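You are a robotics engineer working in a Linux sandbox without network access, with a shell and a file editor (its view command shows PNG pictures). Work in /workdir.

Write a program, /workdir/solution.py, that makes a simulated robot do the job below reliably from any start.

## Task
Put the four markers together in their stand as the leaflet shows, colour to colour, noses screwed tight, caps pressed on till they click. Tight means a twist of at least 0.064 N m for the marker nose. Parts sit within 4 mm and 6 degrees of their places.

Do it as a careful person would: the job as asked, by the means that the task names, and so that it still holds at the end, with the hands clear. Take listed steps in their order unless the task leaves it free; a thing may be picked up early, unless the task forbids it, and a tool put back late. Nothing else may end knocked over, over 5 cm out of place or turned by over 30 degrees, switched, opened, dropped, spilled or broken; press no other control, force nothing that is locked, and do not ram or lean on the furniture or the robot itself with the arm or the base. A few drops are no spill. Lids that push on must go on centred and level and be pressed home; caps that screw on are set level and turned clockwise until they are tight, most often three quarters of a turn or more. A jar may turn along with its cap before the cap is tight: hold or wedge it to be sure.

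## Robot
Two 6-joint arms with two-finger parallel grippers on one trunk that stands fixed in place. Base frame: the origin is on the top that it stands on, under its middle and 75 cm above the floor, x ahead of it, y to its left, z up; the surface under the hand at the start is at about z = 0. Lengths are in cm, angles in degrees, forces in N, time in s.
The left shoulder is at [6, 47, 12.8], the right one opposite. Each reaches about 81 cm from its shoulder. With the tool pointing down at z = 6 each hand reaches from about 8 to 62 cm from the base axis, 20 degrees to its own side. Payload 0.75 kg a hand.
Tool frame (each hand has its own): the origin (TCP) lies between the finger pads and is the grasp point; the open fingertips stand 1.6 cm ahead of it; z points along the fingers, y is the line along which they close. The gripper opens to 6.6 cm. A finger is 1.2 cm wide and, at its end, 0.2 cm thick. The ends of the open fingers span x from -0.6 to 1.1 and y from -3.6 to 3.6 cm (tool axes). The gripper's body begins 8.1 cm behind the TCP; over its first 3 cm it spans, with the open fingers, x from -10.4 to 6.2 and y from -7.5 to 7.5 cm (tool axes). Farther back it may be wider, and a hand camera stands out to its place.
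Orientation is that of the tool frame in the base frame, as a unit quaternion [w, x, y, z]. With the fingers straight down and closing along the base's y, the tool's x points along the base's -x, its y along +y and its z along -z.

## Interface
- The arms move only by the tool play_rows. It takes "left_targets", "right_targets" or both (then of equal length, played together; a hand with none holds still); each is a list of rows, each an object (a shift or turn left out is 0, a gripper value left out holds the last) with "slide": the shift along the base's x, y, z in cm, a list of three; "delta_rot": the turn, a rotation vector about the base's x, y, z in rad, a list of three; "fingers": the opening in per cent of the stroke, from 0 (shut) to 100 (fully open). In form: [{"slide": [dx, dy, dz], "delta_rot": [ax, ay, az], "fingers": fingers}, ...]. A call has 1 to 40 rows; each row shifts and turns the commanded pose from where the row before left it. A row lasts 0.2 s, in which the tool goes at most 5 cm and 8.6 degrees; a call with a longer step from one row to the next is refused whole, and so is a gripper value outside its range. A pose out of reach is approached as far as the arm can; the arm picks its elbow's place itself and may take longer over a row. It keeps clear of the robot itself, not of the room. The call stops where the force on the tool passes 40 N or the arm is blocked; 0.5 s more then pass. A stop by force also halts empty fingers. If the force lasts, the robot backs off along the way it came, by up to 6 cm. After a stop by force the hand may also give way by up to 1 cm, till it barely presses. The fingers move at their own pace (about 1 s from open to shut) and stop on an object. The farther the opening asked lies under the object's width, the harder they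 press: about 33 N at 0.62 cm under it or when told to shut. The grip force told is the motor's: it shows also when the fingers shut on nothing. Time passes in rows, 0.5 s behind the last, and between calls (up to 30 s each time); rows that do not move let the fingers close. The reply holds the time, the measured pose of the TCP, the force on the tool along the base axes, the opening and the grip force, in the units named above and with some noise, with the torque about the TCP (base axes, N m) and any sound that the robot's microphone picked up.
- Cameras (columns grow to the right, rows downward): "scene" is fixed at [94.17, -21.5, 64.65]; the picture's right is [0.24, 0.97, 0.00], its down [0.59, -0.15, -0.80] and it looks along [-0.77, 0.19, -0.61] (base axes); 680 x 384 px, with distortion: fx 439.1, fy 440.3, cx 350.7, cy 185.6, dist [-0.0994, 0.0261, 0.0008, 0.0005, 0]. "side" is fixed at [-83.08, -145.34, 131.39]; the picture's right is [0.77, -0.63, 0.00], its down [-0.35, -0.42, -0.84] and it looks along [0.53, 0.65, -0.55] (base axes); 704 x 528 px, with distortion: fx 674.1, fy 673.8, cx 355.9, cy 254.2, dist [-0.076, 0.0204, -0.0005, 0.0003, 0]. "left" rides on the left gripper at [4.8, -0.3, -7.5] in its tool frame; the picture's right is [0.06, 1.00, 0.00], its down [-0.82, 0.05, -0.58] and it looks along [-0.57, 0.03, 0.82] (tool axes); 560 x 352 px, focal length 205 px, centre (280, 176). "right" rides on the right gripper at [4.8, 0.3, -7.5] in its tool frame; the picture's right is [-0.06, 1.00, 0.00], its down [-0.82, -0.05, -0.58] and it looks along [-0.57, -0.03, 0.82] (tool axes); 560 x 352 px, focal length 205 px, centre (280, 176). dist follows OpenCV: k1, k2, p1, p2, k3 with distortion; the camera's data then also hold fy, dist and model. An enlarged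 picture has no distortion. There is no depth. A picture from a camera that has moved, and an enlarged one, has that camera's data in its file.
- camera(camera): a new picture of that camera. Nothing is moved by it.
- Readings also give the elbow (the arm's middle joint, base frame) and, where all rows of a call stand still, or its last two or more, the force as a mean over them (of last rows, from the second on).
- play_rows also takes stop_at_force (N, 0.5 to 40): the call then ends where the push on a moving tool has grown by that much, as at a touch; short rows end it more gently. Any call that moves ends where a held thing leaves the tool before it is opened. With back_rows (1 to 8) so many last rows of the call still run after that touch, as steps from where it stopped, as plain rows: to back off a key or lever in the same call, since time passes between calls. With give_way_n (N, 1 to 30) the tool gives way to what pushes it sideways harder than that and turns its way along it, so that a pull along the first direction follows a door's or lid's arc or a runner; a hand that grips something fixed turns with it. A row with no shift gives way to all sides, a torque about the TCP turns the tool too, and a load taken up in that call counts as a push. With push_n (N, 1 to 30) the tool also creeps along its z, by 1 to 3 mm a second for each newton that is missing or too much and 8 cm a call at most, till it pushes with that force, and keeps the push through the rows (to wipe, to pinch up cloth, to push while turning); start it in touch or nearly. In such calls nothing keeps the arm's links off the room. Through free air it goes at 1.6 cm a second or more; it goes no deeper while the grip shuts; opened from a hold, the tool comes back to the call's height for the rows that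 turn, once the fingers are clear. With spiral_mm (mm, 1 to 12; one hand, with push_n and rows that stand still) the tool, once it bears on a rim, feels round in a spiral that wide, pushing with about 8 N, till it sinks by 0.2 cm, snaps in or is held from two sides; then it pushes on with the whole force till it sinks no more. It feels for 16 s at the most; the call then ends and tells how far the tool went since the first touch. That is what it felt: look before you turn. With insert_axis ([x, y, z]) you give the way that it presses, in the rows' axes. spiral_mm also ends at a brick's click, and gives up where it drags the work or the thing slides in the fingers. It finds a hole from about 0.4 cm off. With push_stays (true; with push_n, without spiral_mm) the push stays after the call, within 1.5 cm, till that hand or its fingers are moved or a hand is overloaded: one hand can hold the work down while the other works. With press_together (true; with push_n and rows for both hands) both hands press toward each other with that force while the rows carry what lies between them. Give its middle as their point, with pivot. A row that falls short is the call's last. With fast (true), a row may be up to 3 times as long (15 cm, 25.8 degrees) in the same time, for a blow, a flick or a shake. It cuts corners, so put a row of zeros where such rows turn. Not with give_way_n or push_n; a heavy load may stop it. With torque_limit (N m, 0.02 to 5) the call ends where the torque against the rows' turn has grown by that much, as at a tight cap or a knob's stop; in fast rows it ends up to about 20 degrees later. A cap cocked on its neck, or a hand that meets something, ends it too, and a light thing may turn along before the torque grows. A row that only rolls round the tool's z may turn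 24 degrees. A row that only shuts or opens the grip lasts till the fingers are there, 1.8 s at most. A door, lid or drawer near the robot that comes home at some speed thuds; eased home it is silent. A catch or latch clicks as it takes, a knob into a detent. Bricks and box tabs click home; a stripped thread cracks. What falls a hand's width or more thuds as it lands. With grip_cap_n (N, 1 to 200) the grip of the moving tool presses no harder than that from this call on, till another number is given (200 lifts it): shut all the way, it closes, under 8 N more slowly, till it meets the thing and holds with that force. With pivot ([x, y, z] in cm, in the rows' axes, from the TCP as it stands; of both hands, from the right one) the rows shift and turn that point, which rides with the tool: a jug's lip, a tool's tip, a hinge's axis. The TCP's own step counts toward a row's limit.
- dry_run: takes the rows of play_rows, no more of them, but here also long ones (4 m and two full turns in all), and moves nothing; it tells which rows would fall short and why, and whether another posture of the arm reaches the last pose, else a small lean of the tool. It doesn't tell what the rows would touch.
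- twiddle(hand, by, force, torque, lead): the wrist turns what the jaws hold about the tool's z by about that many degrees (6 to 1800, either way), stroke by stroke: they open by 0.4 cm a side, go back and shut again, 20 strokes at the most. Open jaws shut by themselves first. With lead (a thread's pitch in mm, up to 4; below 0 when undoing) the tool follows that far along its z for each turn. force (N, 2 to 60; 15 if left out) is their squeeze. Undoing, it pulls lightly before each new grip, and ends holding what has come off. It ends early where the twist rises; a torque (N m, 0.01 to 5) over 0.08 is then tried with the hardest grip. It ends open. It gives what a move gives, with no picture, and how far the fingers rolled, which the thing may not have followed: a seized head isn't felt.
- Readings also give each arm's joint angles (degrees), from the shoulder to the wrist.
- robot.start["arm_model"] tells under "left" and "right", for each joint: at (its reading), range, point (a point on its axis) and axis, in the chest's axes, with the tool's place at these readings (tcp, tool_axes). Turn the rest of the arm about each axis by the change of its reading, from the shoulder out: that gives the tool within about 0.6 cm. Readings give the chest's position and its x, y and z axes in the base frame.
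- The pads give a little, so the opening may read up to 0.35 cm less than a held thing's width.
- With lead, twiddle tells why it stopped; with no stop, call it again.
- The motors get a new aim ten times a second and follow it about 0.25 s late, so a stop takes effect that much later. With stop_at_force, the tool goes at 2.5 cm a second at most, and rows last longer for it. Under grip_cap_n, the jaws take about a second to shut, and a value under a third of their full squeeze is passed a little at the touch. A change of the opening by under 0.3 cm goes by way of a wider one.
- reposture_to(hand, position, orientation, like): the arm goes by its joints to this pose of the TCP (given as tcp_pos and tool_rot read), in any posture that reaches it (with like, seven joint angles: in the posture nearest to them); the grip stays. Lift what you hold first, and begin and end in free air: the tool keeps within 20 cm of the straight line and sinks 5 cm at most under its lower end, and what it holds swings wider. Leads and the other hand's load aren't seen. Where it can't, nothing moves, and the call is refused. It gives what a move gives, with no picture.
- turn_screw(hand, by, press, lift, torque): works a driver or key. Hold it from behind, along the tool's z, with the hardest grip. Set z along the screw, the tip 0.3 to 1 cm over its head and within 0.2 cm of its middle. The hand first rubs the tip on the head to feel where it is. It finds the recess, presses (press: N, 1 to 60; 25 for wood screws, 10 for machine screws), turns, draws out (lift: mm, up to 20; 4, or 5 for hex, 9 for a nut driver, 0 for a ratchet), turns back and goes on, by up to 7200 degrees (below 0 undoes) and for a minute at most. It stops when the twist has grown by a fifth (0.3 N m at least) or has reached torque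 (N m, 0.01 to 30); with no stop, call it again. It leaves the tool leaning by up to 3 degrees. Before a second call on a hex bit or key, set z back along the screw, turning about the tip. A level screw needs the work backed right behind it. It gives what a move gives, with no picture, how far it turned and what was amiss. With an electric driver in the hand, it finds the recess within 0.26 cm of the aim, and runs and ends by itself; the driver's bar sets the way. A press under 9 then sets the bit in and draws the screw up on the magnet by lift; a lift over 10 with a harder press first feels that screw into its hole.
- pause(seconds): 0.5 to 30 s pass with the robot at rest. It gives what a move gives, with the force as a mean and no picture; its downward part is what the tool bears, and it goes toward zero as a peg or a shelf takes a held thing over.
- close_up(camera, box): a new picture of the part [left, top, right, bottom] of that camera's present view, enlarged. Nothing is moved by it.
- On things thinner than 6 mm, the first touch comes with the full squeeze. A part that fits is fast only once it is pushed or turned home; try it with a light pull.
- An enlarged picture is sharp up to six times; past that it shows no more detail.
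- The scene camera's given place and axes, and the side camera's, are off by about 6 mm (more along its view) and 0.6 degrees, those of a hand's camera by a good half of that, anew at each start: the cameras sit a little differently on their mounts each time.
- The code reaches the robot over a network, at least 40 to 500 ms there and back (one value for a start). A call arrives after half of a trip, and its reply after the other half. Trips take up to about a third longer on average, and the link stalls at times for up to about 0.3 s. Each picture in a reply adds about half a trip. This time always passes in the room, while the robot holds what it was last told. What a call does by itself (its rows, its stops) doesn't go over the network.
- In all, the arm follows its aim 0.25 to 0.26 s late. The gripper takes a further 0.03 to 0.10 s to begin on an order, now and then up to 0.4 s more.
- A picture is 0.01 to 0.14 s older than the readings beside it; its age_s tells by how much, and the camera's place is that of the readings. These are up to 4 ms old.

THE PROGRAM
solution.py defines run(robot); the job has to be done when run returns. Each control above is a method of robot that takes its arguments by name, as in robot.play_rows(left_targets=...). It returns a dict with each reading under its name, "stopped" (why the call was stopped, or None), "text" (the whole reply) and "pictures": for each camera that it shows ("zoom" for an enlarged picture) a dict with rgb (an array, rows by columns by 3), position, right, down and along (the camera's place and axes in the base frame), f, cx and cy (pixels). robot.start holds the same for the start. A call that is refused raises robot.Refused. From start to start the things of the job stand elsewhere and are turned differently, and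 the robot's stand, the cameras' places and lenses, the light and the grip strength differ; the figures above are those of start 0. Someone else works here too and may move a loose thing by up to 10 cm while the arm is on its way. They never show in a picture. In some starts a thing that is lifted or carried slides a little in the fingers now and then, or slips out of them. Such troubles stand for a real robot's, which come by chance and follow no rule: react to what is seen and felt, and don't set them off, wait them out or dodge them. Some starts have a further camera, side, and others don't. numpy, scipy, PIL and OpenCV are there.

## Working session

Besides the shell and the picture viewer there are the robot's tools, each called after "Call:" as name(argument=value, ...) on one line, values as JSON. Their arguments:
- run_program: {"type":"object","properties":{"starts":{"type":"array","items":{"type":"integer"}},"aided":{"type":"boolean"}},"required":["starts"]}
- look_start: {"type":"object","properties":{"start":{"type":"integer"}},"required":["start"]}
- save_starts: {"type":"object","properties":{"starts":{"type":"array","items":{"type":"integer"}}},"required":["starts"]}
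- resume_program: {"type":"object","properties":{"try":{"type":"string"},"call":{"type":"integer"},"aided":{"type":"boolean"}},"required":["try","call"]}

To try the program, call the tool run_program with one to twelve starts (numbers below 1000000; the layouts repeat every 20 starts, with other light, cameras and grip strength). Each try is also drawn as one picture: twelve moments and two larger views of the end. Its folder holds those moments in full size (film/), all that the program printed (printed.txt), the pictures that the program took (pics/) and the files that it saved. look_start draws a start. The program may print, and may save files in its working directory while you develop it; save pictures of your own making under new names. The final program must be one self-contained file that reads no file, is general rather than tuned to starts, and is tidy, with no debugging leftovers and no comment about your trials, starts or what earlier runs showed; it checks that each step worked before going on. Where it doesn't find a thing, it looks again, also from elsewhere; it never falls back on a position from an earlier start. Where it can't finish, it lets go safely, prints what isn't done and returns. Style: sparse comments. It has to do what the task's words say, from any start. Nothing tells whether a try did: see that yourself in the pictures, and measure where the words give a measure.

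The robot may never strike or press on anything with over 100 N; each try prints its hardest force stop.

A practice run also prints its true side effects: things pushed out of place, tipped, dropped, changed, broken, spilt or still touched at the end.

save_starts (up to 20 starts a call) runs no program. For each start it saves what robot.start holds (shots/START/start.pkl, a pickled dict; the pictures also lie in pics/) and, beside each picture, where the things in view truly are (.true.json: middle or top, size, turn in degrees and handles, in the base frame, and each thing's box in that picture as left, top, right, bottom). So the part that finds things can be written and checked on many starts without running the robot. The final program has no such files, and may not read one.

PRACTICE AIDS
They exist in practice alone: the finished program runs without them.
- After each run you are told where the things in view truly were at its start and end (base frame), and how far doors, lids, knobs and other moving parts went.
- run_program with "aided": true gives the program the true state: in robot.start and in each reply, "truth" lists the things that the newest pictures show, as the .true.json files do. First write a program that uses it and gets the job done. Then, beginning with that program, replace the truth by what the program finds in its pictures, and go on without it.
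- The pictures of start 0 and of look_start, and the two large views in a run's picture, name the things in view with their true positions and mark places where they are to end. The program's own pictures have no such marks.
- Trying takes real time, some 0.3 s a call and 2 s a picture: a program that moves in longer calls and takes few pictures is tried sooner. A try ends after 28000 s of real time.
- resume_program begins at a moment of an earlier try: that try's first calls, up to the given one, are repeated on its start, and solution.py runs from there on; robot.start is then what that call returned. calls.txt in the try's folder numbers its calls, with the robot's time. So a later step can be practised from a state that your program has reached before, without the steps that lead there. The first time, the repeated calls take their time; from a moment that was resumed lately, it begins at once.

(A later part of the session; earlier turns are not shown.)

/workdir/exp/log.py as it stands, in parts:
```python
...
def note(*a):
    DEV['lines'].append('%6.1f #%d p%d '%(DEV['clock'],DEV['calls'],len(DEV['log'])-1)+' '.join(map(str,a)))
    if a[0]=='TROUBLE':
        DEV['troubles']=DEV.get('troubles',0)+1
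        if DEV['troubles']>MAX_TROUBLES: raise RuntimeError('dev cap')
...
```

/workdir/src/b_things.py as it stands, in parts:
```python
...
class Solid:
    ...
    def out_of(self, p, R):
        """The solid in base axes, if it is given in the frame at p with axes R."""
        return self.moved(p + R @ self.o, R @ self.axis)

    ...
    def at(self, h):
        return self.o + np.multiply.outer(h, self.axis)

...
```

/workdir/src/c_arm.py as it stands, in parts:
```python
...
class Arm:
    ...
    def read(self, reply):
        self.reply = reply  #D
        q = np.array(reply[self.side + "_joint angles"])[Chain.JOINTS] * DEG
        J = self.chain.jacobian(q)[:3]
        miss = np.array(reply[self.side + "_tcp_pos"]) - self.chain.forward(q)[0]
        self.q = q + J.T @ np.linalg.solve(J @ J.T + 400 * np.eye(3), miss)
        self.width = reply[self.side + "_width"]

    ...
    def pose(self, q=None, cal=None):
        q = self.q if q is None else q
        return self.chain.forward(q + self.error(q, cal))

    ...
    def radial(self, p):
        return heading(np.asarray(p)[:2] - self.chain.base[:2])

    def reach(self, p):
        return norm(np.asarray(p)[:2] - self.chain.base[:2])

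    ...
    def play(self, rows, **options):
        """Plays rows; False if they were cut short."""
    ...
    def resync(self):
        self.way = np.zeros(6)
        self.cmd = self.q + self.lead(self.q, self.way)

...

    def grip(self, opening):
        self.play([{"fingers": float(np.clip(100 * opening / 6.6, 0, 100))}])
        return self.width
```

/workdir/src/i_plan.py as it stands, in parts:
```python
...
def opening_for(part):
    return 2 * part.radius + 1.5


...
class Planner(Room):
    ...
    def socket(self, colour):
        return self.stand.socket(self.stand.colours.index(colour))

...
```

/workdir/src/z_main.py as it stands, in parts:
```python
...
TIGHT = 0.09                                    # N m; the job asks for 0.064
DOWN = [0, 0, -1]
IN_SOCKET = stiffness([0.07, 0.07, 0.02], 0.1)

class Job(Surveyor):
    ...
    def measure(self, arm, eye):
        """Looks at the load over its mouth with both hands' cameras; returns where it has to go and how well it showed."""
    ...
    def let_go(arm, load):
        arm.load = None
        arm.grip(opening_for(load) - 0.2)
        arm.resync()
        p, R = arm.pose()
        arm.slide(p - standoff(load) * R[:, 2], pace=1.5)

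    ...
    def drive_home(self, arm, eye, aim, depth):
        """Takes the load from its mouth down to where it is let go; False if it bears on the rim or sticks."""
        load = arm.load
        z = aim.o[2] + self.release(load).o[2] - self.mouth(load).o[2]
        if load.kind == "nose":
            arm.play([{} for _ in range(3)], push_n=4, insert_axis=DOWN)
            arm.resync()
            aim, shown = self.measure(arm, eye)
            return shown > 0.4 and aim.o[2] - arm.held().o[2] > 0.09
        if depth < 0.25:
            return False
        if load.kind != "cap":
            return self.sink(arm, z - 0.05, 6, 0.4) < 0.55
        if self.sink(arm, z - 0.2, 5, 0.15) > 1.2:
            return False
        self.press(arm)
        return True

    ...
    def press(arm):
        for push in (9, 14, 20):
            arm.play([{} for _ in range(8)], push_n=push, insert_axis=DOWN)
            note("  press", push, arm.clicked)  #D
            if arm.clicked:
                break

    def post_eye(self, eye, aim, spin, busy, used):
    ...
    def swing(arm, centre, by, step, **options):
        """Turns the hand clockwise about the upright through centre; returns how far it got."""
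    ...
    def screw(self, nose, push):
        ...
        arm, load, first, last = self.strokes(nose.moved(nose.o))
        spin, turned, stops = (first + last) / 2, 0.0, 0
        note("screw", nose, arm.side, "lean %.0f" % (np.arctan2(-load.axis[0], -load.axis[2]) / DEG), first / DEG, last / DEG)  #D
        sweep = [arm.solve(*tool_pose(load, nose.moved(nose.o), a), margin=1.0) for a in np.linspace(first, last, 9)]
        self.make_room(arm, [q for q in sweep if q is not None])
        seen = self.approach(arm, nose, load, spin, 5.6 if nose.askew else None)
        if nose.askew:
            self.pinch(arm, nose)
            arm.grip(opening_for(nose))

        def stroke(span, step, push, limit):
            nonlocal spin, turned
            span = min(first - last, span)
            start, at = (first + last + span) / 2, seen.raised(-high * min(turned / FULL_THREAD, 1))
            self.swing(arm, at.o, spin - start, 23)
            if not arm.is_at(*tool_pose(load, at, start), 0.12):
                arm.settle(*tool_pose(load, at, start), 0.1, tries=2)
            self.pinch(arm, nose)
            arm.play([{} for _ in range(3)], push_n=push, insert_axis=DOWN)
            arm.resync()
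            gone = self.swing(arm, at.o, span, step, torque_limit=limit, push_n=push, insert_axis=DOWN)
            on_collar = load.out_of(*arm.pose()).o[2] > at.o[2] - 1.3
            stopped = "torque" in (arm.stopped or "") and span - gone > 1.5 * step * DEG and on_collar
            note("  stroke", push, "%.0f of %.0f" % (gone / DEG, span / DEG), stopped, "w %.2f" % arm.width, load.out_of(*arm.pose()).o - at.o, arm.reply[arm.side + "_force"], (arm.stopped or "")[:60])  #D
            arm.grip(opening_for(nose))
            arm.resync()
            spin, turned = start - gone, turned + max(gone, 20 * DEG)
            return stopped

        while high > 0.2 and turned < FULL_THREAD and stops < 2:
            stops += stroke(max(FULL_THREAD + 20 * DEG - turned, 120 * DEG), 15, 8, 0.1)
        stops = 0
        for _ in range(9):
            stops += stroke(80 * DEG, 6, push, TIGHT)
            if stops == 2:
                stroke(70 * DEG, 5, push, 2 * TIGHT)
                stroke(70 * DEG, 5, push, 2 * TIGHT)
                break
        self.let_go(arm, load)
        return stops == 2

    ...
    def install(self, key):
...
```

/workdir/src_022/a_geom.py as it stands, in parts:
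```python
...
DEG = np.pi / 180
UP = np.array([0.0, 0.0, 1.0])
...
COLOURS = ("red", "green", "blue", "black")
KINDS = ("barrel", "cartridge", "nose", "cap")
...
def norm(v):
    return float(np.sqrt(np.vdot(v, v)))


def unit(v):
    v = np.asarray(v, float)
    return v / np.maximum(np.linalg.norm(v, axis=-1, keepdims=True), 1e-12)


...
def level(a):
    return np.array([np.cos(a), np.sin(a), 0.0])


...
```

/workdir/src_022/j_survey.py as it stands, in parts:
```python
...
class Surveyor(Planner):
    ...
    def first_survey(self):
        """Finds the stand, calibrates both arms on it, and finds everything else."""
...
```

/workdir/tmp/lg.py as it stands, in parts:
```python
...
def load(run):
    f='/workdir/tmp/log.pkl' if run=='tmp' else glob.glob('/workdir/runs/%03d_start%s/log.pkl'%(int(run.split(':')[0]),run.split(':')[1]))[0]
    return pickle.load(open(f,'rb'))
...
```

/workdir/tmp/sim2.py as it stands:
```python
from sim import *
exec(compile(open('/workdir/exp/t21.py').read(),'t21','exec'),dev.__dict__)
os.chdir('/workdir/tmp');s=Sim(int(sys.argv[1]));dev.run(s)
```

```bash
cd /workdir; for s in 324 331 330; do grep " lean \(left\|right\)" runs/023_start$s/notes.txt | cut -c17-; grep " DR " runs/023_start$s/notes.txt | sed 's/.* DR //; s/  */ /g; s/\[ /[/g; s/ \]/]/g; s/\[(\[.*//; s/\[\]//; s/0\././g' | sort -s -k1,1 | cut -c1-130; done
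```

```text
lean left 36.000000000000014 10.601599485095353 -109.39840051490464 60.65340832157074
A 70 68 [-.08 -.06 -.02] [.31 .01 -.01] [.58 -.36 -.1] [-.02 -.37 -2.97] [-6. -1. 17.] w2.39 
A 30 29 [.01 . -.23] [.48 -.01 -.25] [.46 -.16 -.27] [-.07 -.25 -2.33] [-. -. 16.] w2.39 
A 70 68 [-.05 -.24 -.04] [.39 -.09 -.08] [.49 -.41 -.18] [-.12 -.38 -3.17] [-7. . 18.] w2.41 
A 30 29 [-.17 -.04 -.27] [.3 -.04 -.32] [.37 -.12 -.33] [-.15 -.22 -2.34] [-1. -. 16.] w2.38 
B 70 69 [-.05 -.09 -.52] [.39 -.01 -.54] [.43 -.27 -.64] [-.17 -.07 -3.51] [-7. -1. 18.] w2.40 
B 30 30 [-. -.02 -.31] [.4 .03 -.31] [.18 -.1 -.35] [-.43 -.07 -2.38] [2. 1. 16.] w2.41 
B 70 68 [-.08 -.04 -.12] [.31 .03 -.16] [.45 -.33 -.2] [-.13 -.11 -3.08] [-6. . 18.] w2.40 
B 30 30 [-.12 -.06 -.21] [.34 -.04 -.21] [.15 -.06 -.26] [-.47 -.05 -2.31] [2. -. 15.] w2.42 
C 70 69 [-.08 -.01 -.53] [.18 .05 -.56] [.23 -.27 -.61] [-.34 -.07 -3.72] [-5. -. 19.] w2.39 
C 30 30 [.04 -.06 -.25] [.25 -.05 -.26] [-.08 -.07 -.3] [-.68 -.05 -2.35] [3. -. 16.] w2.42 
C 70 68 [-.17 -.14 -.27] [.1 -.11 -.32] [.35 -.17 -.41] [-.41 -.08 -3.54] [-5. -. 19.] w2.41 
C 30 29 [.06 -.04 .04] [.26 -.01 .02] [-.03 -.11 .01] [-.74 -.18 -2.14] [2. . 15.] w2.40 
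D 70 69 [-.01 .05 -.31] [.07 .07 -.35] [.1 -.19 -.44] [-.59 -.07 -3.62] [-6. 1. 19.] w2.44 
D 30 30 [.04 -.29 -.03] [.04 -.17 -.04] [-.29 -.03 -.1] [-.97 -.11 -2.26] [2. -1. 16.] w2.43 
D 70 69 [.14 -.1 -.2] [.22 -.01 -.24] [.08 -.18 -.32] [-.6 -.09 -3.65] [-6. -1. 19.] w2.43 
D 30 29 [-.01 .02 -.25] [.09 .05 -.27] [-.27 .03 -.28] [-.96 .05 -2.5] [3. . 16.] w2.38 
E 70 68 [.1 -.21 .05] [.67 -. -.11] [.29 .07 -2.92] [-1. . 18.] w2.43 
E 30 30 [. -.03 -.23] [.56 -.01 -.25] [.02 .02 -2.54] [1. . 16.] w2.40 
E 70 68 [.07 -.04 -.11] [.66 -.35 -.19] [.03 -.13 -3.26] [-8. -1. 18.] w2.46 
E 30 30 [-.03 -.03 .01] [.57 -.15 .02] [-.04 -.03 -2.05] [2. -1. 15.] w2.44 
F 70 69 [-.05 -.22 -.13] [.35 -.29 -.23] [-.26 -.19 -3.38] [-7. -1. 2.] w2.42 
F 30 30 [.05 .13 -.1] [.05 -.09 -.17] [-.66 -.17 -2.6] [2. -. 16.] w2.43 
F 70 69 [.12 -.17 -.14] [.34 -.25 -.17] [-.34 -.06 -3.37] [-6. -1. 19.] w2.47 
F 30 30 [-.03 .09 -.24] [.08 -.04 -.29] [-.54 -.03 -2.42] [2. -. 16.] w2.50 
lean right 24.000000000000014 99.36907694651535 -0.6309230534846437 60.35264062188505
A 70 69 [.02 .11 -.] [.36 .24 -.04] [.7 -.26 -.17] [.33 -.09 -2.83] [-6. . 17.] w2.46 
A 30 30 [.07 -.01 .15] [.29 .11 .15] [.37 .03 .1] [.03 .03 -1.65] [-. -1. 15.] w2.43 
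A 70 69 [-.04 -.05 -.27] [.17 .04 -.28] [.57 -.11 -.43] [.11 .07 -3.08] [-7. -1. 17.] w2.50 
A 30 29 [.02 . -.55] [.29 .1 -.55] [.42 .01 -.57] [.06 -. -2.21] [-4. -1. 14.] w2.47 
B 70 69 [-.11 -.04 -.19] [.22 .1 -.17] [.41 -.15 -.25] [-.03 .03 -3.04] [-6. -. 17.] w2.49 
B 30 30 [-. -.03 .03] [.22 .09 -.01] [.17 .01 -.09] [-.27 .03 -1.75] [2. -1. 16.] w2.47 
B 70 69 [-. .09 -.18] [.27 .25 -.2] [.44 -.3 -.29] [-.01 .12 -3.07] [-7. -1. 18.] w2.47 
B 30 29 [.06 -.06 .02] [.3 .06 .01] [.21 -.01 -.03] [-.31 .1 -1.86] [2. -. 15.] w2.49 
C 70 69 [.07 -.05 .05] [.17 .07 -.01] [.34 -.18 -.1] [-.23 .1 -3.] [-6. -1. 18.] w2.46 
C 30 29 [-.04 .07 -.46] [.12 .17 -.52] [-.03 .1 -.54] [-.55 .09 -2.29] [2. -1. 16.] w2.42 
C 70 69 [-.1 -.04 -.43] [.01 .02 -.47] [.33 -.17 -.53] [-.37 .26 -3.56] [-6. -2. 17.] w2.47 
C 30 29 [.03 -.18 .17] [.13 .05 .14] [-.01 .04 .11] [-.61 .03 -1.67] [2. -. 15.] w2.44 
D 70 69 [-.01 .1 -.38] [. .13 -.41] [.04 -.16 -.5] [-.61 .07 -3.54] [-7. -. 18.] w2.39 
D 30 29 [.01 -.04 -.2] [.02 .03 -.23] [-.2 -.07 -.25] [-.86 .09 -2.16] [3. -2. 16.] w2.38 
D 70 69 [-. .01 -.29] [-.04 .1 -.31] [.1 -.23 -.37] [-.53 .04 -3.44] [-7. -. 19.] w2.39 
D 30 30 [.14 .15 -.03] [.09 .19 -.01] [-.25 .02 -.03] [-.78 .15 -1.86] [3. -1. 16.] w2.38 
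E 70 68 [-.16 .02 -.28] [.69 -.1 -.5] [.32 .19 -3.12] [-9. -. 18.] w2.40 
E 30 30 [.15 -.06 -.25] [.37 -. -.3] [-.14 .12 -2.19] [. -1. 16.] w2.43 
E 70 68 [-.04 .01 -.46] [.64 -.43 -.58] [.26 .26 -3.25] [-9. -2. 18.] w2.41 
E 30 29 [-.08 -.01 -.47] [.42 -.04 -.52] [.1 .21 -2.22] [1. -1. 15.] w2.40 
F 70 69 [-.05 -.01 -.23] [.3 -.17 -.38] [-.25 .15 -3.26] [-5. -1. 18.] w2.44 
F 30 30 [.02 .05 -.33] [.05 .02 -.4] [-.6 .26 -2.61] [1. -1. 17.] w2.42 
F 70 69 [.14 -.17 .07] [.34 -.19 -.04] [-.31 .26 -3.19] [-7. -1. 18.] w2.50 
F 30 29 [.21 .02 .01] [.07 .05 -.01] [-.45 .09 -1.9] [3. -. 17.] w2.48 
lean right 7.016709298534876e-15 194.82504077062447 -105.17495922937553 52.85734507824177
A 70 70 [-.19 -.14 -.19] [.08 -.08 -.24] [.19 -.06 -.34] [-.12 -. -1.74] [1. -1. 18.] w2.49 
A 30 30 [-.12 .15 -.31] [.1 .14 -.36] [.17 .06 -.41] [-.09 .23 -2.08] [. . 16.] w2.46 
A 70 70 [-.12 .14 -.24] [.13 .16 -.34] [.24 -.06 -.41] [-.06 .35 -1.91] [-. -2. 19.] w2.50 
A 30 30 [.16 .15 -.14] [.29 .21 -.19] [.44 .08 -.23] [.04 .23 -1.92] [2. -2. 18.] w2.47 
B 70 70 [-.1 -.03 -.37] [.1 .03 -.44] [.22 -.05 -.53] [-.13 .1 -2.23] [-3. -1. 18.] w2.47 
B 30 29 [-.03 .17 -.44] [.14 .16 -.52] [.17 .07 -.54] [-.23 .09 -2.13] [4. -. 18.] w2.45 
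B 70 70 [.17 -.07 .06] [.3 .15 .05] [.19 -.17 -.12] [-.25 -.01 -1.84] [1. -. 17.] w2.39 
B 30 30 [-. .03 -.23] [.08 .04 -.28] [.14 .02 -.31] [-.12 .02 -1.75] [1. 1. 19.] w2.38 
C 70 69 [.13 .24 -.21] [.17 .24 -.26] [.04 -.08 -.3] [-.34 .15 -1.83] [-2. -1. 17.] w2.39 
C 30 30 [-.13 .1 -.37] [-.07 .1 -.42] [-. .06 -.47] [-.41 .06 -2.1] [3. -1. 2.] w2.35 
C 70 70 [-.02 .23 -.38] [.13 .2 -.46] [-. -.07 -.55] [-.34 .16 -2.21] [3. -1. 19.] w2.43 
C 30 29 [-.04 .24 -.1] [.12 .22 -.17] [.04 .06 -.18] [-.39 .21 -1.67] [2. -1. 19.] w2.40 
D 70 70 [-.06 .17 -.35] [-. .16 -.44] [-.08 -.01 -.54] [-.59 .19 -2.33] [3. -1. 19.] w2.39 
D 30 30 [.12 .24 -.05] [.1 .26 -.1] [.02 .04 -.11] [-.37 .12 -1.69] [3. -. 19.] w2.40 
D 70 70 [.01 .15 .05] [.02 .16 .] [-.09 -.04 -.07] [-.48 .15 -1.75] [3. -2. 2.] w2.44 
D 30 30 [-.08 .2 -.48] [-.11 .19 -.53] [-.07 .07 -.59] [-.5 .16 -2.13] [4. -1. 18.] w2.47 
E 70 70 [-.12 .19 -.39] [.41 -.01 -.57] [.06 .15 -2.29] [-. -. 19.] w2.45 
E 30 29 [.11 -.12 -.32] [.31 .12 -.43] [.05 .11 -1.94] [-1. -. 16.] w2.45 
E 70 70 [.04 .12 -.22] [.37 -.12 -.34] [-.05 .13 -2.07] [2. -. 19.] w2.50 
E 30 29 [-.02 -.01 -.03] [.27 .1 -.1] [-.1 .07 -1.7] [3. -1. 19.] w2.48 
F 70 70 [.13 .1 -.34] [.06 .01 -.41] [-.38 .24 -2.23] [2. -1. 18.] w2.46 
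F 30 30 [-.14 -.01 -.28] [.02 .05 -.37] [-.3 .05 -1.87] [-3. . 15.] w2.44 
F 70 70 [.06 .09 -.06] [.06 .02 -.34] [-.32 .22 -1.91] [2. -1. 17.] w2.42 
F 30 29 [-.05 .23 -.23] [.1 .18 -.28] [-.24 .19 -1.78] [-4. -1. 14.] w2.39 
```

```bash
cd /workdir; python3 - <<'E'
def sub(f,a,b):
    s=open('src/'+f).read(); assert s.count(a)==1,(f,a,s.count(a)); open('src/'+f,'w').write(s.replace(a,b))
sub('c_arm.py','''    def grip(self, opening):
''','''    def push(self, force, rows):
        """Starts to push down; returns the options that keep the push up.

        The soft arm slides outward under a push, the more the hand leans, so the push is aimed a little inward."""
        p, R = self.pose()
        axis = unit(-UP - (0.12 + 0.18 * norm(R[:2, 2])) * level(self.radial(p)))
        options = dict(push_n=force, insert_axis=axis.tolist())
        self.play([{} for _ in range(rows)], **options)
        self.resync()
        return options

    def ease_off(self):
        """Takes back a push, which would drive the hand down once the fingers open."""
        if not self.stopped:
            self.play([{"slide": [0, 0, 0.25]} for _ in range(5)], stop_at_force=1)
        self.resync()

    def grip(self, opening):
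''')
sub('z_main.py','''            arm.play([{} for _ in range(3)], push_n=4, insert_axis=DOWN)
            arm.resync()
            aim, shown = self.measure(arm, eye)
''','''            arm.push(4, 3)
            aim, shown = self.measure(arm, eye)
''')
sub('z_main.py','''            arm.play([{} for _ in range(8)], push_n=push, insert_axis=DOWN)
            note("  press", push, arm.clicked)  #D
            if arm.clicked:
                break
''','''            arm.push(push, 8)
            note("  press", push, arm.clicked)  #D
            if arm.clicked:
                break
        arm.ease_off()
''')
sub('z_main.py','''            arm.play([{} for _ in range(3)], push_n=push, insert_axis=DOWN)
            arm.resync()
            gone = self.swing(arm, at.o, span, step, torque_limit=limit, push_n=push, insert_axis=DOWN)
''','''            pushing = arm.push(push, 3)
            gone = self.swing(arm, at.o, span, step, torque_limit=limit, **pushing)
''')
sub('z_main.py','''            arm.grip(opening_for(nose))
            arm.resync()
            spin, turned''','''            arm.ease_off()
            a = load.out_of(*arm.pose()).o - at.o, (arm.stopped or "")[:17], arm.reply[arm.side + "_force"]  #D
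            arm.grip(opening_for(nose))
            note("   eased", *a, load.out_of(*arm.pose()).o - at.o)  #D
            arm.resync()
            spin, turned''')
sub('z_main.py','''        arm.load = None
        arm.grip(opening_for(load) - 0.2)
''','''        arm.load = None
        a = arm.pose()[0]  #D
        arm.grip(opening_for(load) - 0.2)
        note("   let go", arm.pose()[0] - a)  #D
''')
sub('z_main.py','''                stroke(70 * DEG, 5, push, 2 * TIGHT)
                stroke(70 * DEG, 5, push, 2 * TIGHT)
''','''                stroke(70 * DEG, 3, push, 2 * TIGHT)
                stroke(70 * DEG, 3, push, 2 * TIGHT)
''')
sub('z_main.py','DOWN = [0, 0, -1]\n','')
E
cat > exp/t22.py <<'E'


def _one_test(self):
    self.first_survey()
    far = lambda c: min(a.reach(self.socket(c)) for a in self.arms.values())
    order = sorted(COLOURS, key=far)
    colours = order[:-3:-1] if max(map(far, COLOURS)) > 58 else order[:1]
    for kind in KINDS:
        for colour in colours if kind in KINDS[:2] else colours[:1]:
            self.install((kind, colour))
Job.work = _one_test
E
sed -i 's/t21/t22/g' tmp/sim2.py; grep -n "insert_axis\|push_n" tmp/sim.py | head; cd tmp; timeout 400 python3 sim2.py 104 | tail -4 | cut -c1-100; cd ..; ./build.sh exp/t22.py
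```

```text
   SIM fitted green nose [ 0.02 -0.02  0.6 ]
   SIM fitted green cap [-0.06  0.08  0.95]
not done: red barrel, black barrel, red cartridge, black cartridge, red nose, blue nose, black nose,
clock 485 cpu 60 real 51 pics 60
```

```bash
cd /workdir; ls; ls src exp; wc -l src/*; cat exp/t22.py
```

```text
__pycache__
build.sh
exp
pics
runs
shots
solution.py
src
src_018
src_022
src_old
start0
tmp
exp:
common.py
e1.py
e2.py
e3.py
e4.py
e5.py
e6.py
e7.py
lib2.py
log.py
s1.py
t19.py
t20.py
t21.py
t22.py

src:
a_geom.py
b_things.py
c_arm.py
d_view.py
e_fit.py
f_find.py
h_room.py
i_plan.py
j_survey.py
z_main.py
   103 src/a_geom.py
   259 src/b_things.py
   318 src/c_arm.py
   101 src/d_view.py
   192 src/e_fit.py
   255 src/f_find.py
   125 src/h_room.py
   213 src/i_plan.py
   152 src/j_survey.py
   506 src/z_main.py
  2224 total


def _one_test(self):
    self.first_survey()
    far = lambda c: min(a.reach(self.socket(c)) for a in self.arms.values())
    order = sorted(COLOURS, key=far)
    colours = order[:-3:-1] if max(map(far, COLOURS)) > 58 else order[:1]
    for kind in KINDS:
        for colour in colours if kind in KINDS[:2] else colours[:1]:
            self.install((kind, colour))
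Job.work = _one_test
```

```bash
cd /workdir; cat src/c_arm.py
```

```text
# ---------------------------------------------------------------- arms

class Chain:
    """Kinematics of one arm: turret, shoulder, elbow and a spherical wrist."""
    JOINTS = [0, 1, 3, 4, 5, 6]

    def __init__(self, start, side):
        model = start["arm_model"][side]
        point = np.array(model["point"])
        self.sign = model["axis"][0][2]
        self.base = point[1] + np.round(start["chest position"], 1)
        upper = point[3] - point[1]
        self.upper = norm(upper)
        self.crank = np.arctan2(upper[:2] @ level(self.sign * model["at"][0] * DEG)[:2], upper[2]) - model["at"][1] * DEG
        self.fore = round(norm(point[5] - point[3]), 1)
        self.hand = round(norm(np.array(model["tcp"]) - point[5]), 1)
        self.limits = np.array(model["range"])[self.JOINTS] * DEG

    def links(self, q):
        """Elbow, wrist and TCP, with the axes of forearm and tool."""
        s = self.sign
        turret = rot_z(s * q[0])
        elbow = self.base + turret @ rot_y(q[1] + self.crank)[:, 2] * self.upper
        fore = turret @ rot_y(q[1] + q[2]) @ rot_z(s * q[3])
        wrist = elbow + fore[:, 2] * self.fore
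        R = fore @ rot_y(q[4]) @ rot_z(s * q[5])
        return elbow, wrist, wrist + R[:, 2] * self.hand, fore, R

    def forward(self, q):
        _, _, p, _, R = self.links(q)
        return p, R

    def jacobian(self, q):
        elbow, wrist, p, fore, R = self.links(q)
        s = self.sign
        hinge = rot_z(s * q[0])[:, 1]
        axes = np.array([s * UP, hinge, hinge, s * fore[:, 2], fore[:, 1], s * R[:, 2]])
        at = np.array([self.base, self.base, elbow, wrist, wrist, wrist])
        return np.vstack([np.cross(axes, p - at).T, axes.T])

    def inverse(self, p, R):
        s = self.sign
        w = p - R[:, 2] * self.hand - self.base
        r, d = norm(w[:2]), norm(w)
        bend = (d * d - self.upper ** 2 - self.fore ** 2) / (2 * self.upper * self.fore)
        if abs(bend) >= 1 or r < 9:
            return None
        bend = np.arccos(bend)
        slope = np.arctan2(r, w[2]) - np.arctan2(self.fore * np.sin(bend), self.upper + self.fore * np.cos(bend))
        q1, q2, q3 = s * heading(w), slope - self.crank, bend + self.crank
        M = (rot_z(s * q1) @ rot_y(q2 + q3)).T @ R
        a, b = heading(M[:, 2]), np.arctan2(norm(M[:2, 2]), M[2, 2])
        return np.array([q1, q2, q3, s * a, b, s * heading((rot_z(a) @ rot_y(b)).T @ M[:, 0])])

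    def loads(self, q):
        """Lever of the hand's weight about each joint, in half metres."""
        elbow, wrist, _, fore, R = self.links(q)
        hand = 8 * R[:, 2]
        out = level(self.sign * q[0])
        moment = np.array([-hand[1], hand[0], 0])
        return np.array([0, (wrist + hand - self.base) @ out, (wrist + hand - elbow) @ out,
                         self.sign * moment @ fore[:, 2], moment @ fore[:, 1], 0]) / 50


# The hand as balls (x, y, z, radius) in the tool frame; a finger's y counts from its pad.
FINGER = np.array([(0.2, 0.15, 1.4, 0.3), (0.7, 0.15, 1.4, 0.3), (-0.05, 0.4, 0.6, 0.45), (0.7, 0.4, 0.6, 0.45),
                   (-0.3, 0.7, -0.5, 0.65), (0.7, 0.7, -0.5, 0.65), (-0.75, 1.2, -1.9, 0.9), (0.75, 1.2, -1.9, 0.9),
                   (-1.3, 1.6, -3.5, 1.15), (0.85, 1.6, -3.5, 1.15), (-1.9, 1.7, -5, 1.25), (1.5, 1.7, -5, 1.25),
                   (-1.2, 1.7, -6.7, 1.4), (0.6, 1.7, -6.7, 1.4)])
HAND = np.array([(x, y, -9, 2.1) for x in (-1.5, 0.5) for y in np.linspace(-6, 6, 6)]
                + [(3.3, 0, -8.6, 1), (5, 0, -8.4, 1.4), (-9.4, -1, -11.7, 3), (-9.4, 1, -11.7, 3), (-6, 0, -12.3, 1.8),
                   (-0.8, 0, -12, 3.6), (-0.8, 0, -16, 4.3), (0, 0, -20, 5)])
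PINCH = np.array([0.3, 0.0, 1.1])


class Arm:
    """One arm. Poses are true ones: readings corrected by the calibration."""

    def __init__(self, robot, side):
        self.robot, self.side = robot, side
        self.chain = Chain(robot.start, side)
        self.cal = np.zeros(18)                 # joint offsets, camera mount, sag
        self.read(robot.start)
        self.cmd = self.q.copy()                # joint command, as far as it is known
        self.way = np.zeros(6)                  # the side on which each joint's friction was last taken up
        self.stopped, self.clicked = None, False
        self.load = None                        # the held part, in the tool frame
        self.snags = []                         # joint readings at which a step went wrong
        picture = robot.start["pictures"][side]
        R = orthonormal(np.array(robot.start["arm_model"][side]["tool_axes"]).T)
        self.eye, self.eye_axes = np.array([4.8, 0.29 * self.chain.sign, -7.48]), R.T @ camera_axes(picture)
        self.eye_shift = np.array(picture["position"]) - robot.start[side + "_tcp_pos"] - R @ self.eye

    def read(self, reply):
        self.reply = reply  #D
        q = np.array(reply[self.side + "_joint angles"])[Chain.JOINTS] * DEG
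        J = self.chain.jacobian(q)[:3]
        miss = np.array(reply[self.side + "_tcp_pos"]) - self.chain.forward(q)[0]
        self.q = q + J.T @ np.linalg.solve(J @ J.T + 400 * np.eye(3), miss)
        self.width = reply[self.side + "_width"]

    def error(self, q, cal=None):
        cal = self.cal if cal is None else cal
        return cal[:6] + cal[12:] * self.chain.loads(q)

    def pose(self, q=None, cal=None):
        q = self.q if q is None else q
        return self.chain.forward(q + self.error(q, cal))

    def camera_pose(self, q, cal=None):
        cal = self.cal if cal is None else cal
        p, R = self.pose(q, cal)
        return p + R @ (self.eye + cal[6:9]), R @ rot(cal[9:12]) @ self.eye_axes

    def held(self):
        return self.load.out_of(*self.pose())

    def balls(self, q, opening, load=None):
        elbow, wrist, p, _, R = self.chain.links(q + self.error(q))
        finger = FINGER + [0, opening / 2, 0, 0]
        balls = [finger, finger * [1, -1, 1, 1], HAND]
        if load is not None:
            balls.append(np.c_[load.at(np.linspace(0.8, load.length - 0.8, 6)), np.full(6, load.radius)])
        balls = np.vstack(balls)
        balls[:, :3] = p + balls[:, :3] @ R.T
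        t = np.linspace(0.15, 1, 7)[:, None]
        limbs = np.vstack([wrist + t * (elbow - wrist), elbow + 0.5 * t * (self.chain.base - elbow)])
        return np.vstack([balls, np.c_[limbs, np.full(14, 4.5)]])

    def body(self, q=None):
        """The arm with a margin around it, as an obstacle to the other one."""
        return Balls(self.balls(self.q if q is None else q, self.width, self.load) + [0, 0, 0, 2.5])

    def solve(self, p, R, margin=3.0):
        """Joint readings at which the tool truly has this pose, clear of limits and singularities, or None."""
        q = self.chain.inverse(np.asarray(p, float), R)
        if q is None:
            return None
        q = q - self.error(q)
        low, high = self.chain.limits.T + np.array([[1], [-1]]) * margin * DEG
        if np.any(q < low) or np.any(q > high) or q[2] < self.chain.crank + 4 * margin * DEG or q[4] < 5 * margin * DEG:
            return None
        return q

    def strain(self, q):
        """Cost of a posture: stretched out, twisted, or near a limit, a singularity or a snag."""
        bend, twist, wrist, roll = (q[2] - self.chain.crank) / DEG, q[3] / DEG, q[4] / DEG, q[5] / DEG
        parts = [(40 - bend) / 15, abs(twist) / 60, (38 - wrist) / 12, (wrist - 110) / 10, (abs(roll) - 135) / 30]
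        return float(np.sum(np.maximum(parts, 0) ** 2)) + sum(3 * np.exp(-(norm(q - snag) / (28 * DEG)) ** 2) for snag in self.snags)

    def radial(self, p):
        return heading(np.asarray(p)[:2] - self.chain.base[:2])

    def reach(self, p):
        return norm(np.asarray(p)[:2] - self.chain.base[:2])

    def band(self, q):
        """Half the width of each joint's dead band."""
        return np.array([0.14, 0.25 + 0.6 * abs(self.chain.loads(q)[1]), 0.5, 0.15, 0.2, 0.1]) * DEG

    def lead(self, q, way):
        """How far the command has to stand ahead of the joints."""
        return way * self.band(q) - np.array([0, 0.6 * self.chain.loads(q)[1], 0, 0, 0, 0]) * DEG

    def rows(self, path, pace):
        """Rows through the joint readings in path; also the command and friction state they leave."""
        rows, cmd, way, last = [], self.cmd, self.way, self.q
        for q in path:
            way = np.where(np.abs(q - last) > 0.01 * DEG, np.sign(q - last), way)
            goal = q + self.lead(q, way)
            a, b = self.chain.forward(last), self.chain.forward(q)
            n = int(max(norm(b[0] - a[0]) / pace, np.abs(q - last).max() / (11 * DEG)) + 0.999) or 1
            while True:
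                aims = [cmd] + [goal + (last - q) * (1 - k / n) for k in range(1, n + 1)]
                poses = [self.chain.forward(c) for c in aims]
                steps = [(b[0] - a[0], rotvec(b[1] @ a[1].T)) for a, b in zip(poses, poses[1:])]
                if all(norm(s) < 4.9 and norm(w) < 8.4 * DEG for s, w in steps[1:]):
                    break
                n += 1
            for s, w in steps:
                m = int(max(norm(s) / 4.9, norm(w) / (8.4 * DEG))) + 1
                rows += [{"slide": (s / m).tolist(), "delta_rot": (w / m).tolist()} for _ in range(m)]
            cmd, last = goal, q
        return rows, cmd, way

    def play(self, rows, **options):
        """Plays rows; False if they were cut short."""
        for i in range(0, len(rows), 40):
            reply = self.robot.play_rows(**{self.side + "_targets": rows[i:i + 40]}, **options)
            self.read(reply)
            self.stopped = reply["stopped"] or ("out of reach" if "out of reach" in reply["text"] else None)
            self.clicked |= bool(re.search("heard.*(snap|click)", reply["text"]))
            if self.load is not None and self.width < self.load.radius:
                self.resync()
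                raise Slipped(self)
            if self.stopped:
                self.resync()
                return False
        return True

    def resync(self):
        self.way = np.zeros(6)
        self.cmd = self.q + self.lead(self.q, self.way)

    def follow(self, path, pace=4.0, free=True, rest=0, fingers=None, **options):
        """Moves through joint readings. In free air the miss at the end corrects the command's estimate."""
        before = self.q
        rows, cmd, way = self.rows(path, pace)
        if fingers is not None:
            rows[0]["fingers"] = 100 * fingers / 6.6
        if not self.play(rows + [{} for _ in range(rest)], **options):
            return False
        self.cmd, self.way = cmd, way
        if free:
            swept = np.abs(np.diff([before] + list(path), axis=0)).sum(0) > 0.5 * DEG
            slack = self.cmd - self.q - self.lead(self.q, 0)
            band = self.band(self.q)
            self.cmd = self.q + self.lead(self.q, 0) + np.where(swept, way * band, np.clip(slack, -band, band))
        return True

    def line(self, p, R=None, start=None, step=2.0):
        """Joint readings along a straight line to the pose, or None."""
        q = self.q if start is None else start
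        p0, R0 = self.pose(q)
        w = np.zeros(3) if R is None else rotvec(R @ R0.T)
        n = int(max(norm(p - p0) / step, norm(w) / (7 * DEG))) + 1
        path = []
        for k in range(1, n + 1):
            nxt = self.solve(p0 + (p - p0) * k / n, rot(w * k / n) @ R0, margin=1.0)
            if nxt is None or np.abs(nxt - q).max() > 40 * DEG:
                return None
            q = nxt
            path.append(q)
        return path

    def slide(self, p, R=None, pace=2.0, **options):
        path = self.line(np.asarray(p, float), R, step=pace)
        if path is None:
            raise Trouble("the %s arm cannot reach that pose" % self.side)
        return self.follow(path, pace, **options)

    def settle(self, p, R, tolerance, tip=PINCH, onward=-UP, tries=3):
        """Comes to the pose with the friction taken up for a stroke along onward."""
        goal = self.solve(p, R, margin=1.0)
        if goal is None or np.abs(goal - self.q).max() > 90 * DEG:
            raise Trouble("the %s arm cannot reach that pose" % self.side)
        rate = np.linalg.lstsq(self.chain.jacobian(goal + self.error(goal)), np.r_[onward, 0, 0, 0], rcond=1e-3)[0]
        rate = np.clip(rate, -3 * DEG, 3 * DEG)
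        run_up = np.where(rate < -0.02 * DEG, -1, 1) * np.maximum(0.8 * np.abs(rate), np.array([3, 6, 6, 5, 5, 5]) * DEG / 10)
        for _ in range(tries):
            if not self.follow([goal - run_up, goal - run_up, goal - 0.4 * run_up, goal], pace=2.0, rest=1):
                raise Trouble("the %s arm was stopped: %s" % (self.side, self.stopped))
            if self.is_at(p, R, tolerance, tip, onward):
                break

    def is_at(self, p, R, tolerance, tip=PINCH, onward=-UP):
        at, axes = self.pose()
        miss = at + axes @ tip - p - R @ tip
        return norm(np.cross(miss, onward)) < tolerance and abs(miss @ onward) < 2.5 * tolerance

    def nudge(self, miss, drops, **options):
        """Fine move without turning: one row for each drop, and sideways by miss.

        The turret is left in the middle of its dead band unless it has to move."""
        before = self.q
        true = before + self.error(before)
        wrist = self.chain.links(true)[1]
        out = level(self.radial(wrist))
        side = np.cross(UP, out) * self.chain.sign
        aside = miss @ side if abs(miss @ side) > 0.035 else 0.0
        way = np.sign(aside)
        slack = self.band(before)[0] * self.reach(wrist)
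        shifts = np.outer(drops, -UP)
        shifts[0] += (aside + (0.8 * way - self.way[0]) * slack) * side + (miss @ out) * out
        as_read = self.chain.jacobian(before)[:3] @ np.linalg.pinv(self.chain.jacobian(true))[:, :3]
        shifts = np.diff(np.round(np.cumsum(shifts @ as_read.T, 0), 2), axis=0, prepend=0)
        if not self.play([{"slide": s.tolist()} for s in shifts], **options):
            return False
        moved = self.q - before
        p, R = self.chain.forward(self.cmd)
        cmd = self.chain.inverse(p + shifts.sum(0), R)
        self.cmd = self.cmd + moved if cmd is None else cmd
        way = 0.8 * way + (aside - moved[0] * self.reach(wrist)) / slack
        self.way = np.where(np.abs(moved) > 0.15 * DEG, np.sign(moved), self.way)
        self.way[0] = np.sign(moved[0]) if abs(moved[0]) > 0.04 * DEG else np.clip(way, -1, 1)
        return True

    def roll(self, by, step, **options):
        """Turns the last joint alone, by step degrees a row."""
        n = int(abs(by) / (step * DEG)) + 1
        axis = self.chain.forward(self.cmd)[1][:, 2]
        done = self.play([{"delta_rot": (axis * by / n).tolist()} for _ in range(n)], **options)
        if done:
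            self.cmd[5] += by * self.chain.sign
        return done

    def push(self, force, rows):
        """Starts to push down; returns the options that keep the push up.

        The soft arm slides outward under a push, the more the hand leans, so the push is aimed a little inward."""
        p, R = self.pose()
        axis = unit(-UP - (0.12 + 0.18 * norm(R[:2, 2])) * level(self.radial(p)))
        options = dict(push_n=force, insert_axis=axis.tolist())
        self.play([{} for _ in range(rows)], **options)
        self.resync()
        return options

    def ease_off(self):
        """Takes back a push, which would drive the hand down once the fingers open."""
        if not self.stopped:
            self.play([{"slide": [0, 0, 0.25]} for _ in range(5)], stop_at_force=1)
        self.resync()

    def grip(self, opening):
        self.play([{"fingers": float(np.clip(100 * opening / 6.6, 0, 100))}])
        return self.width
```

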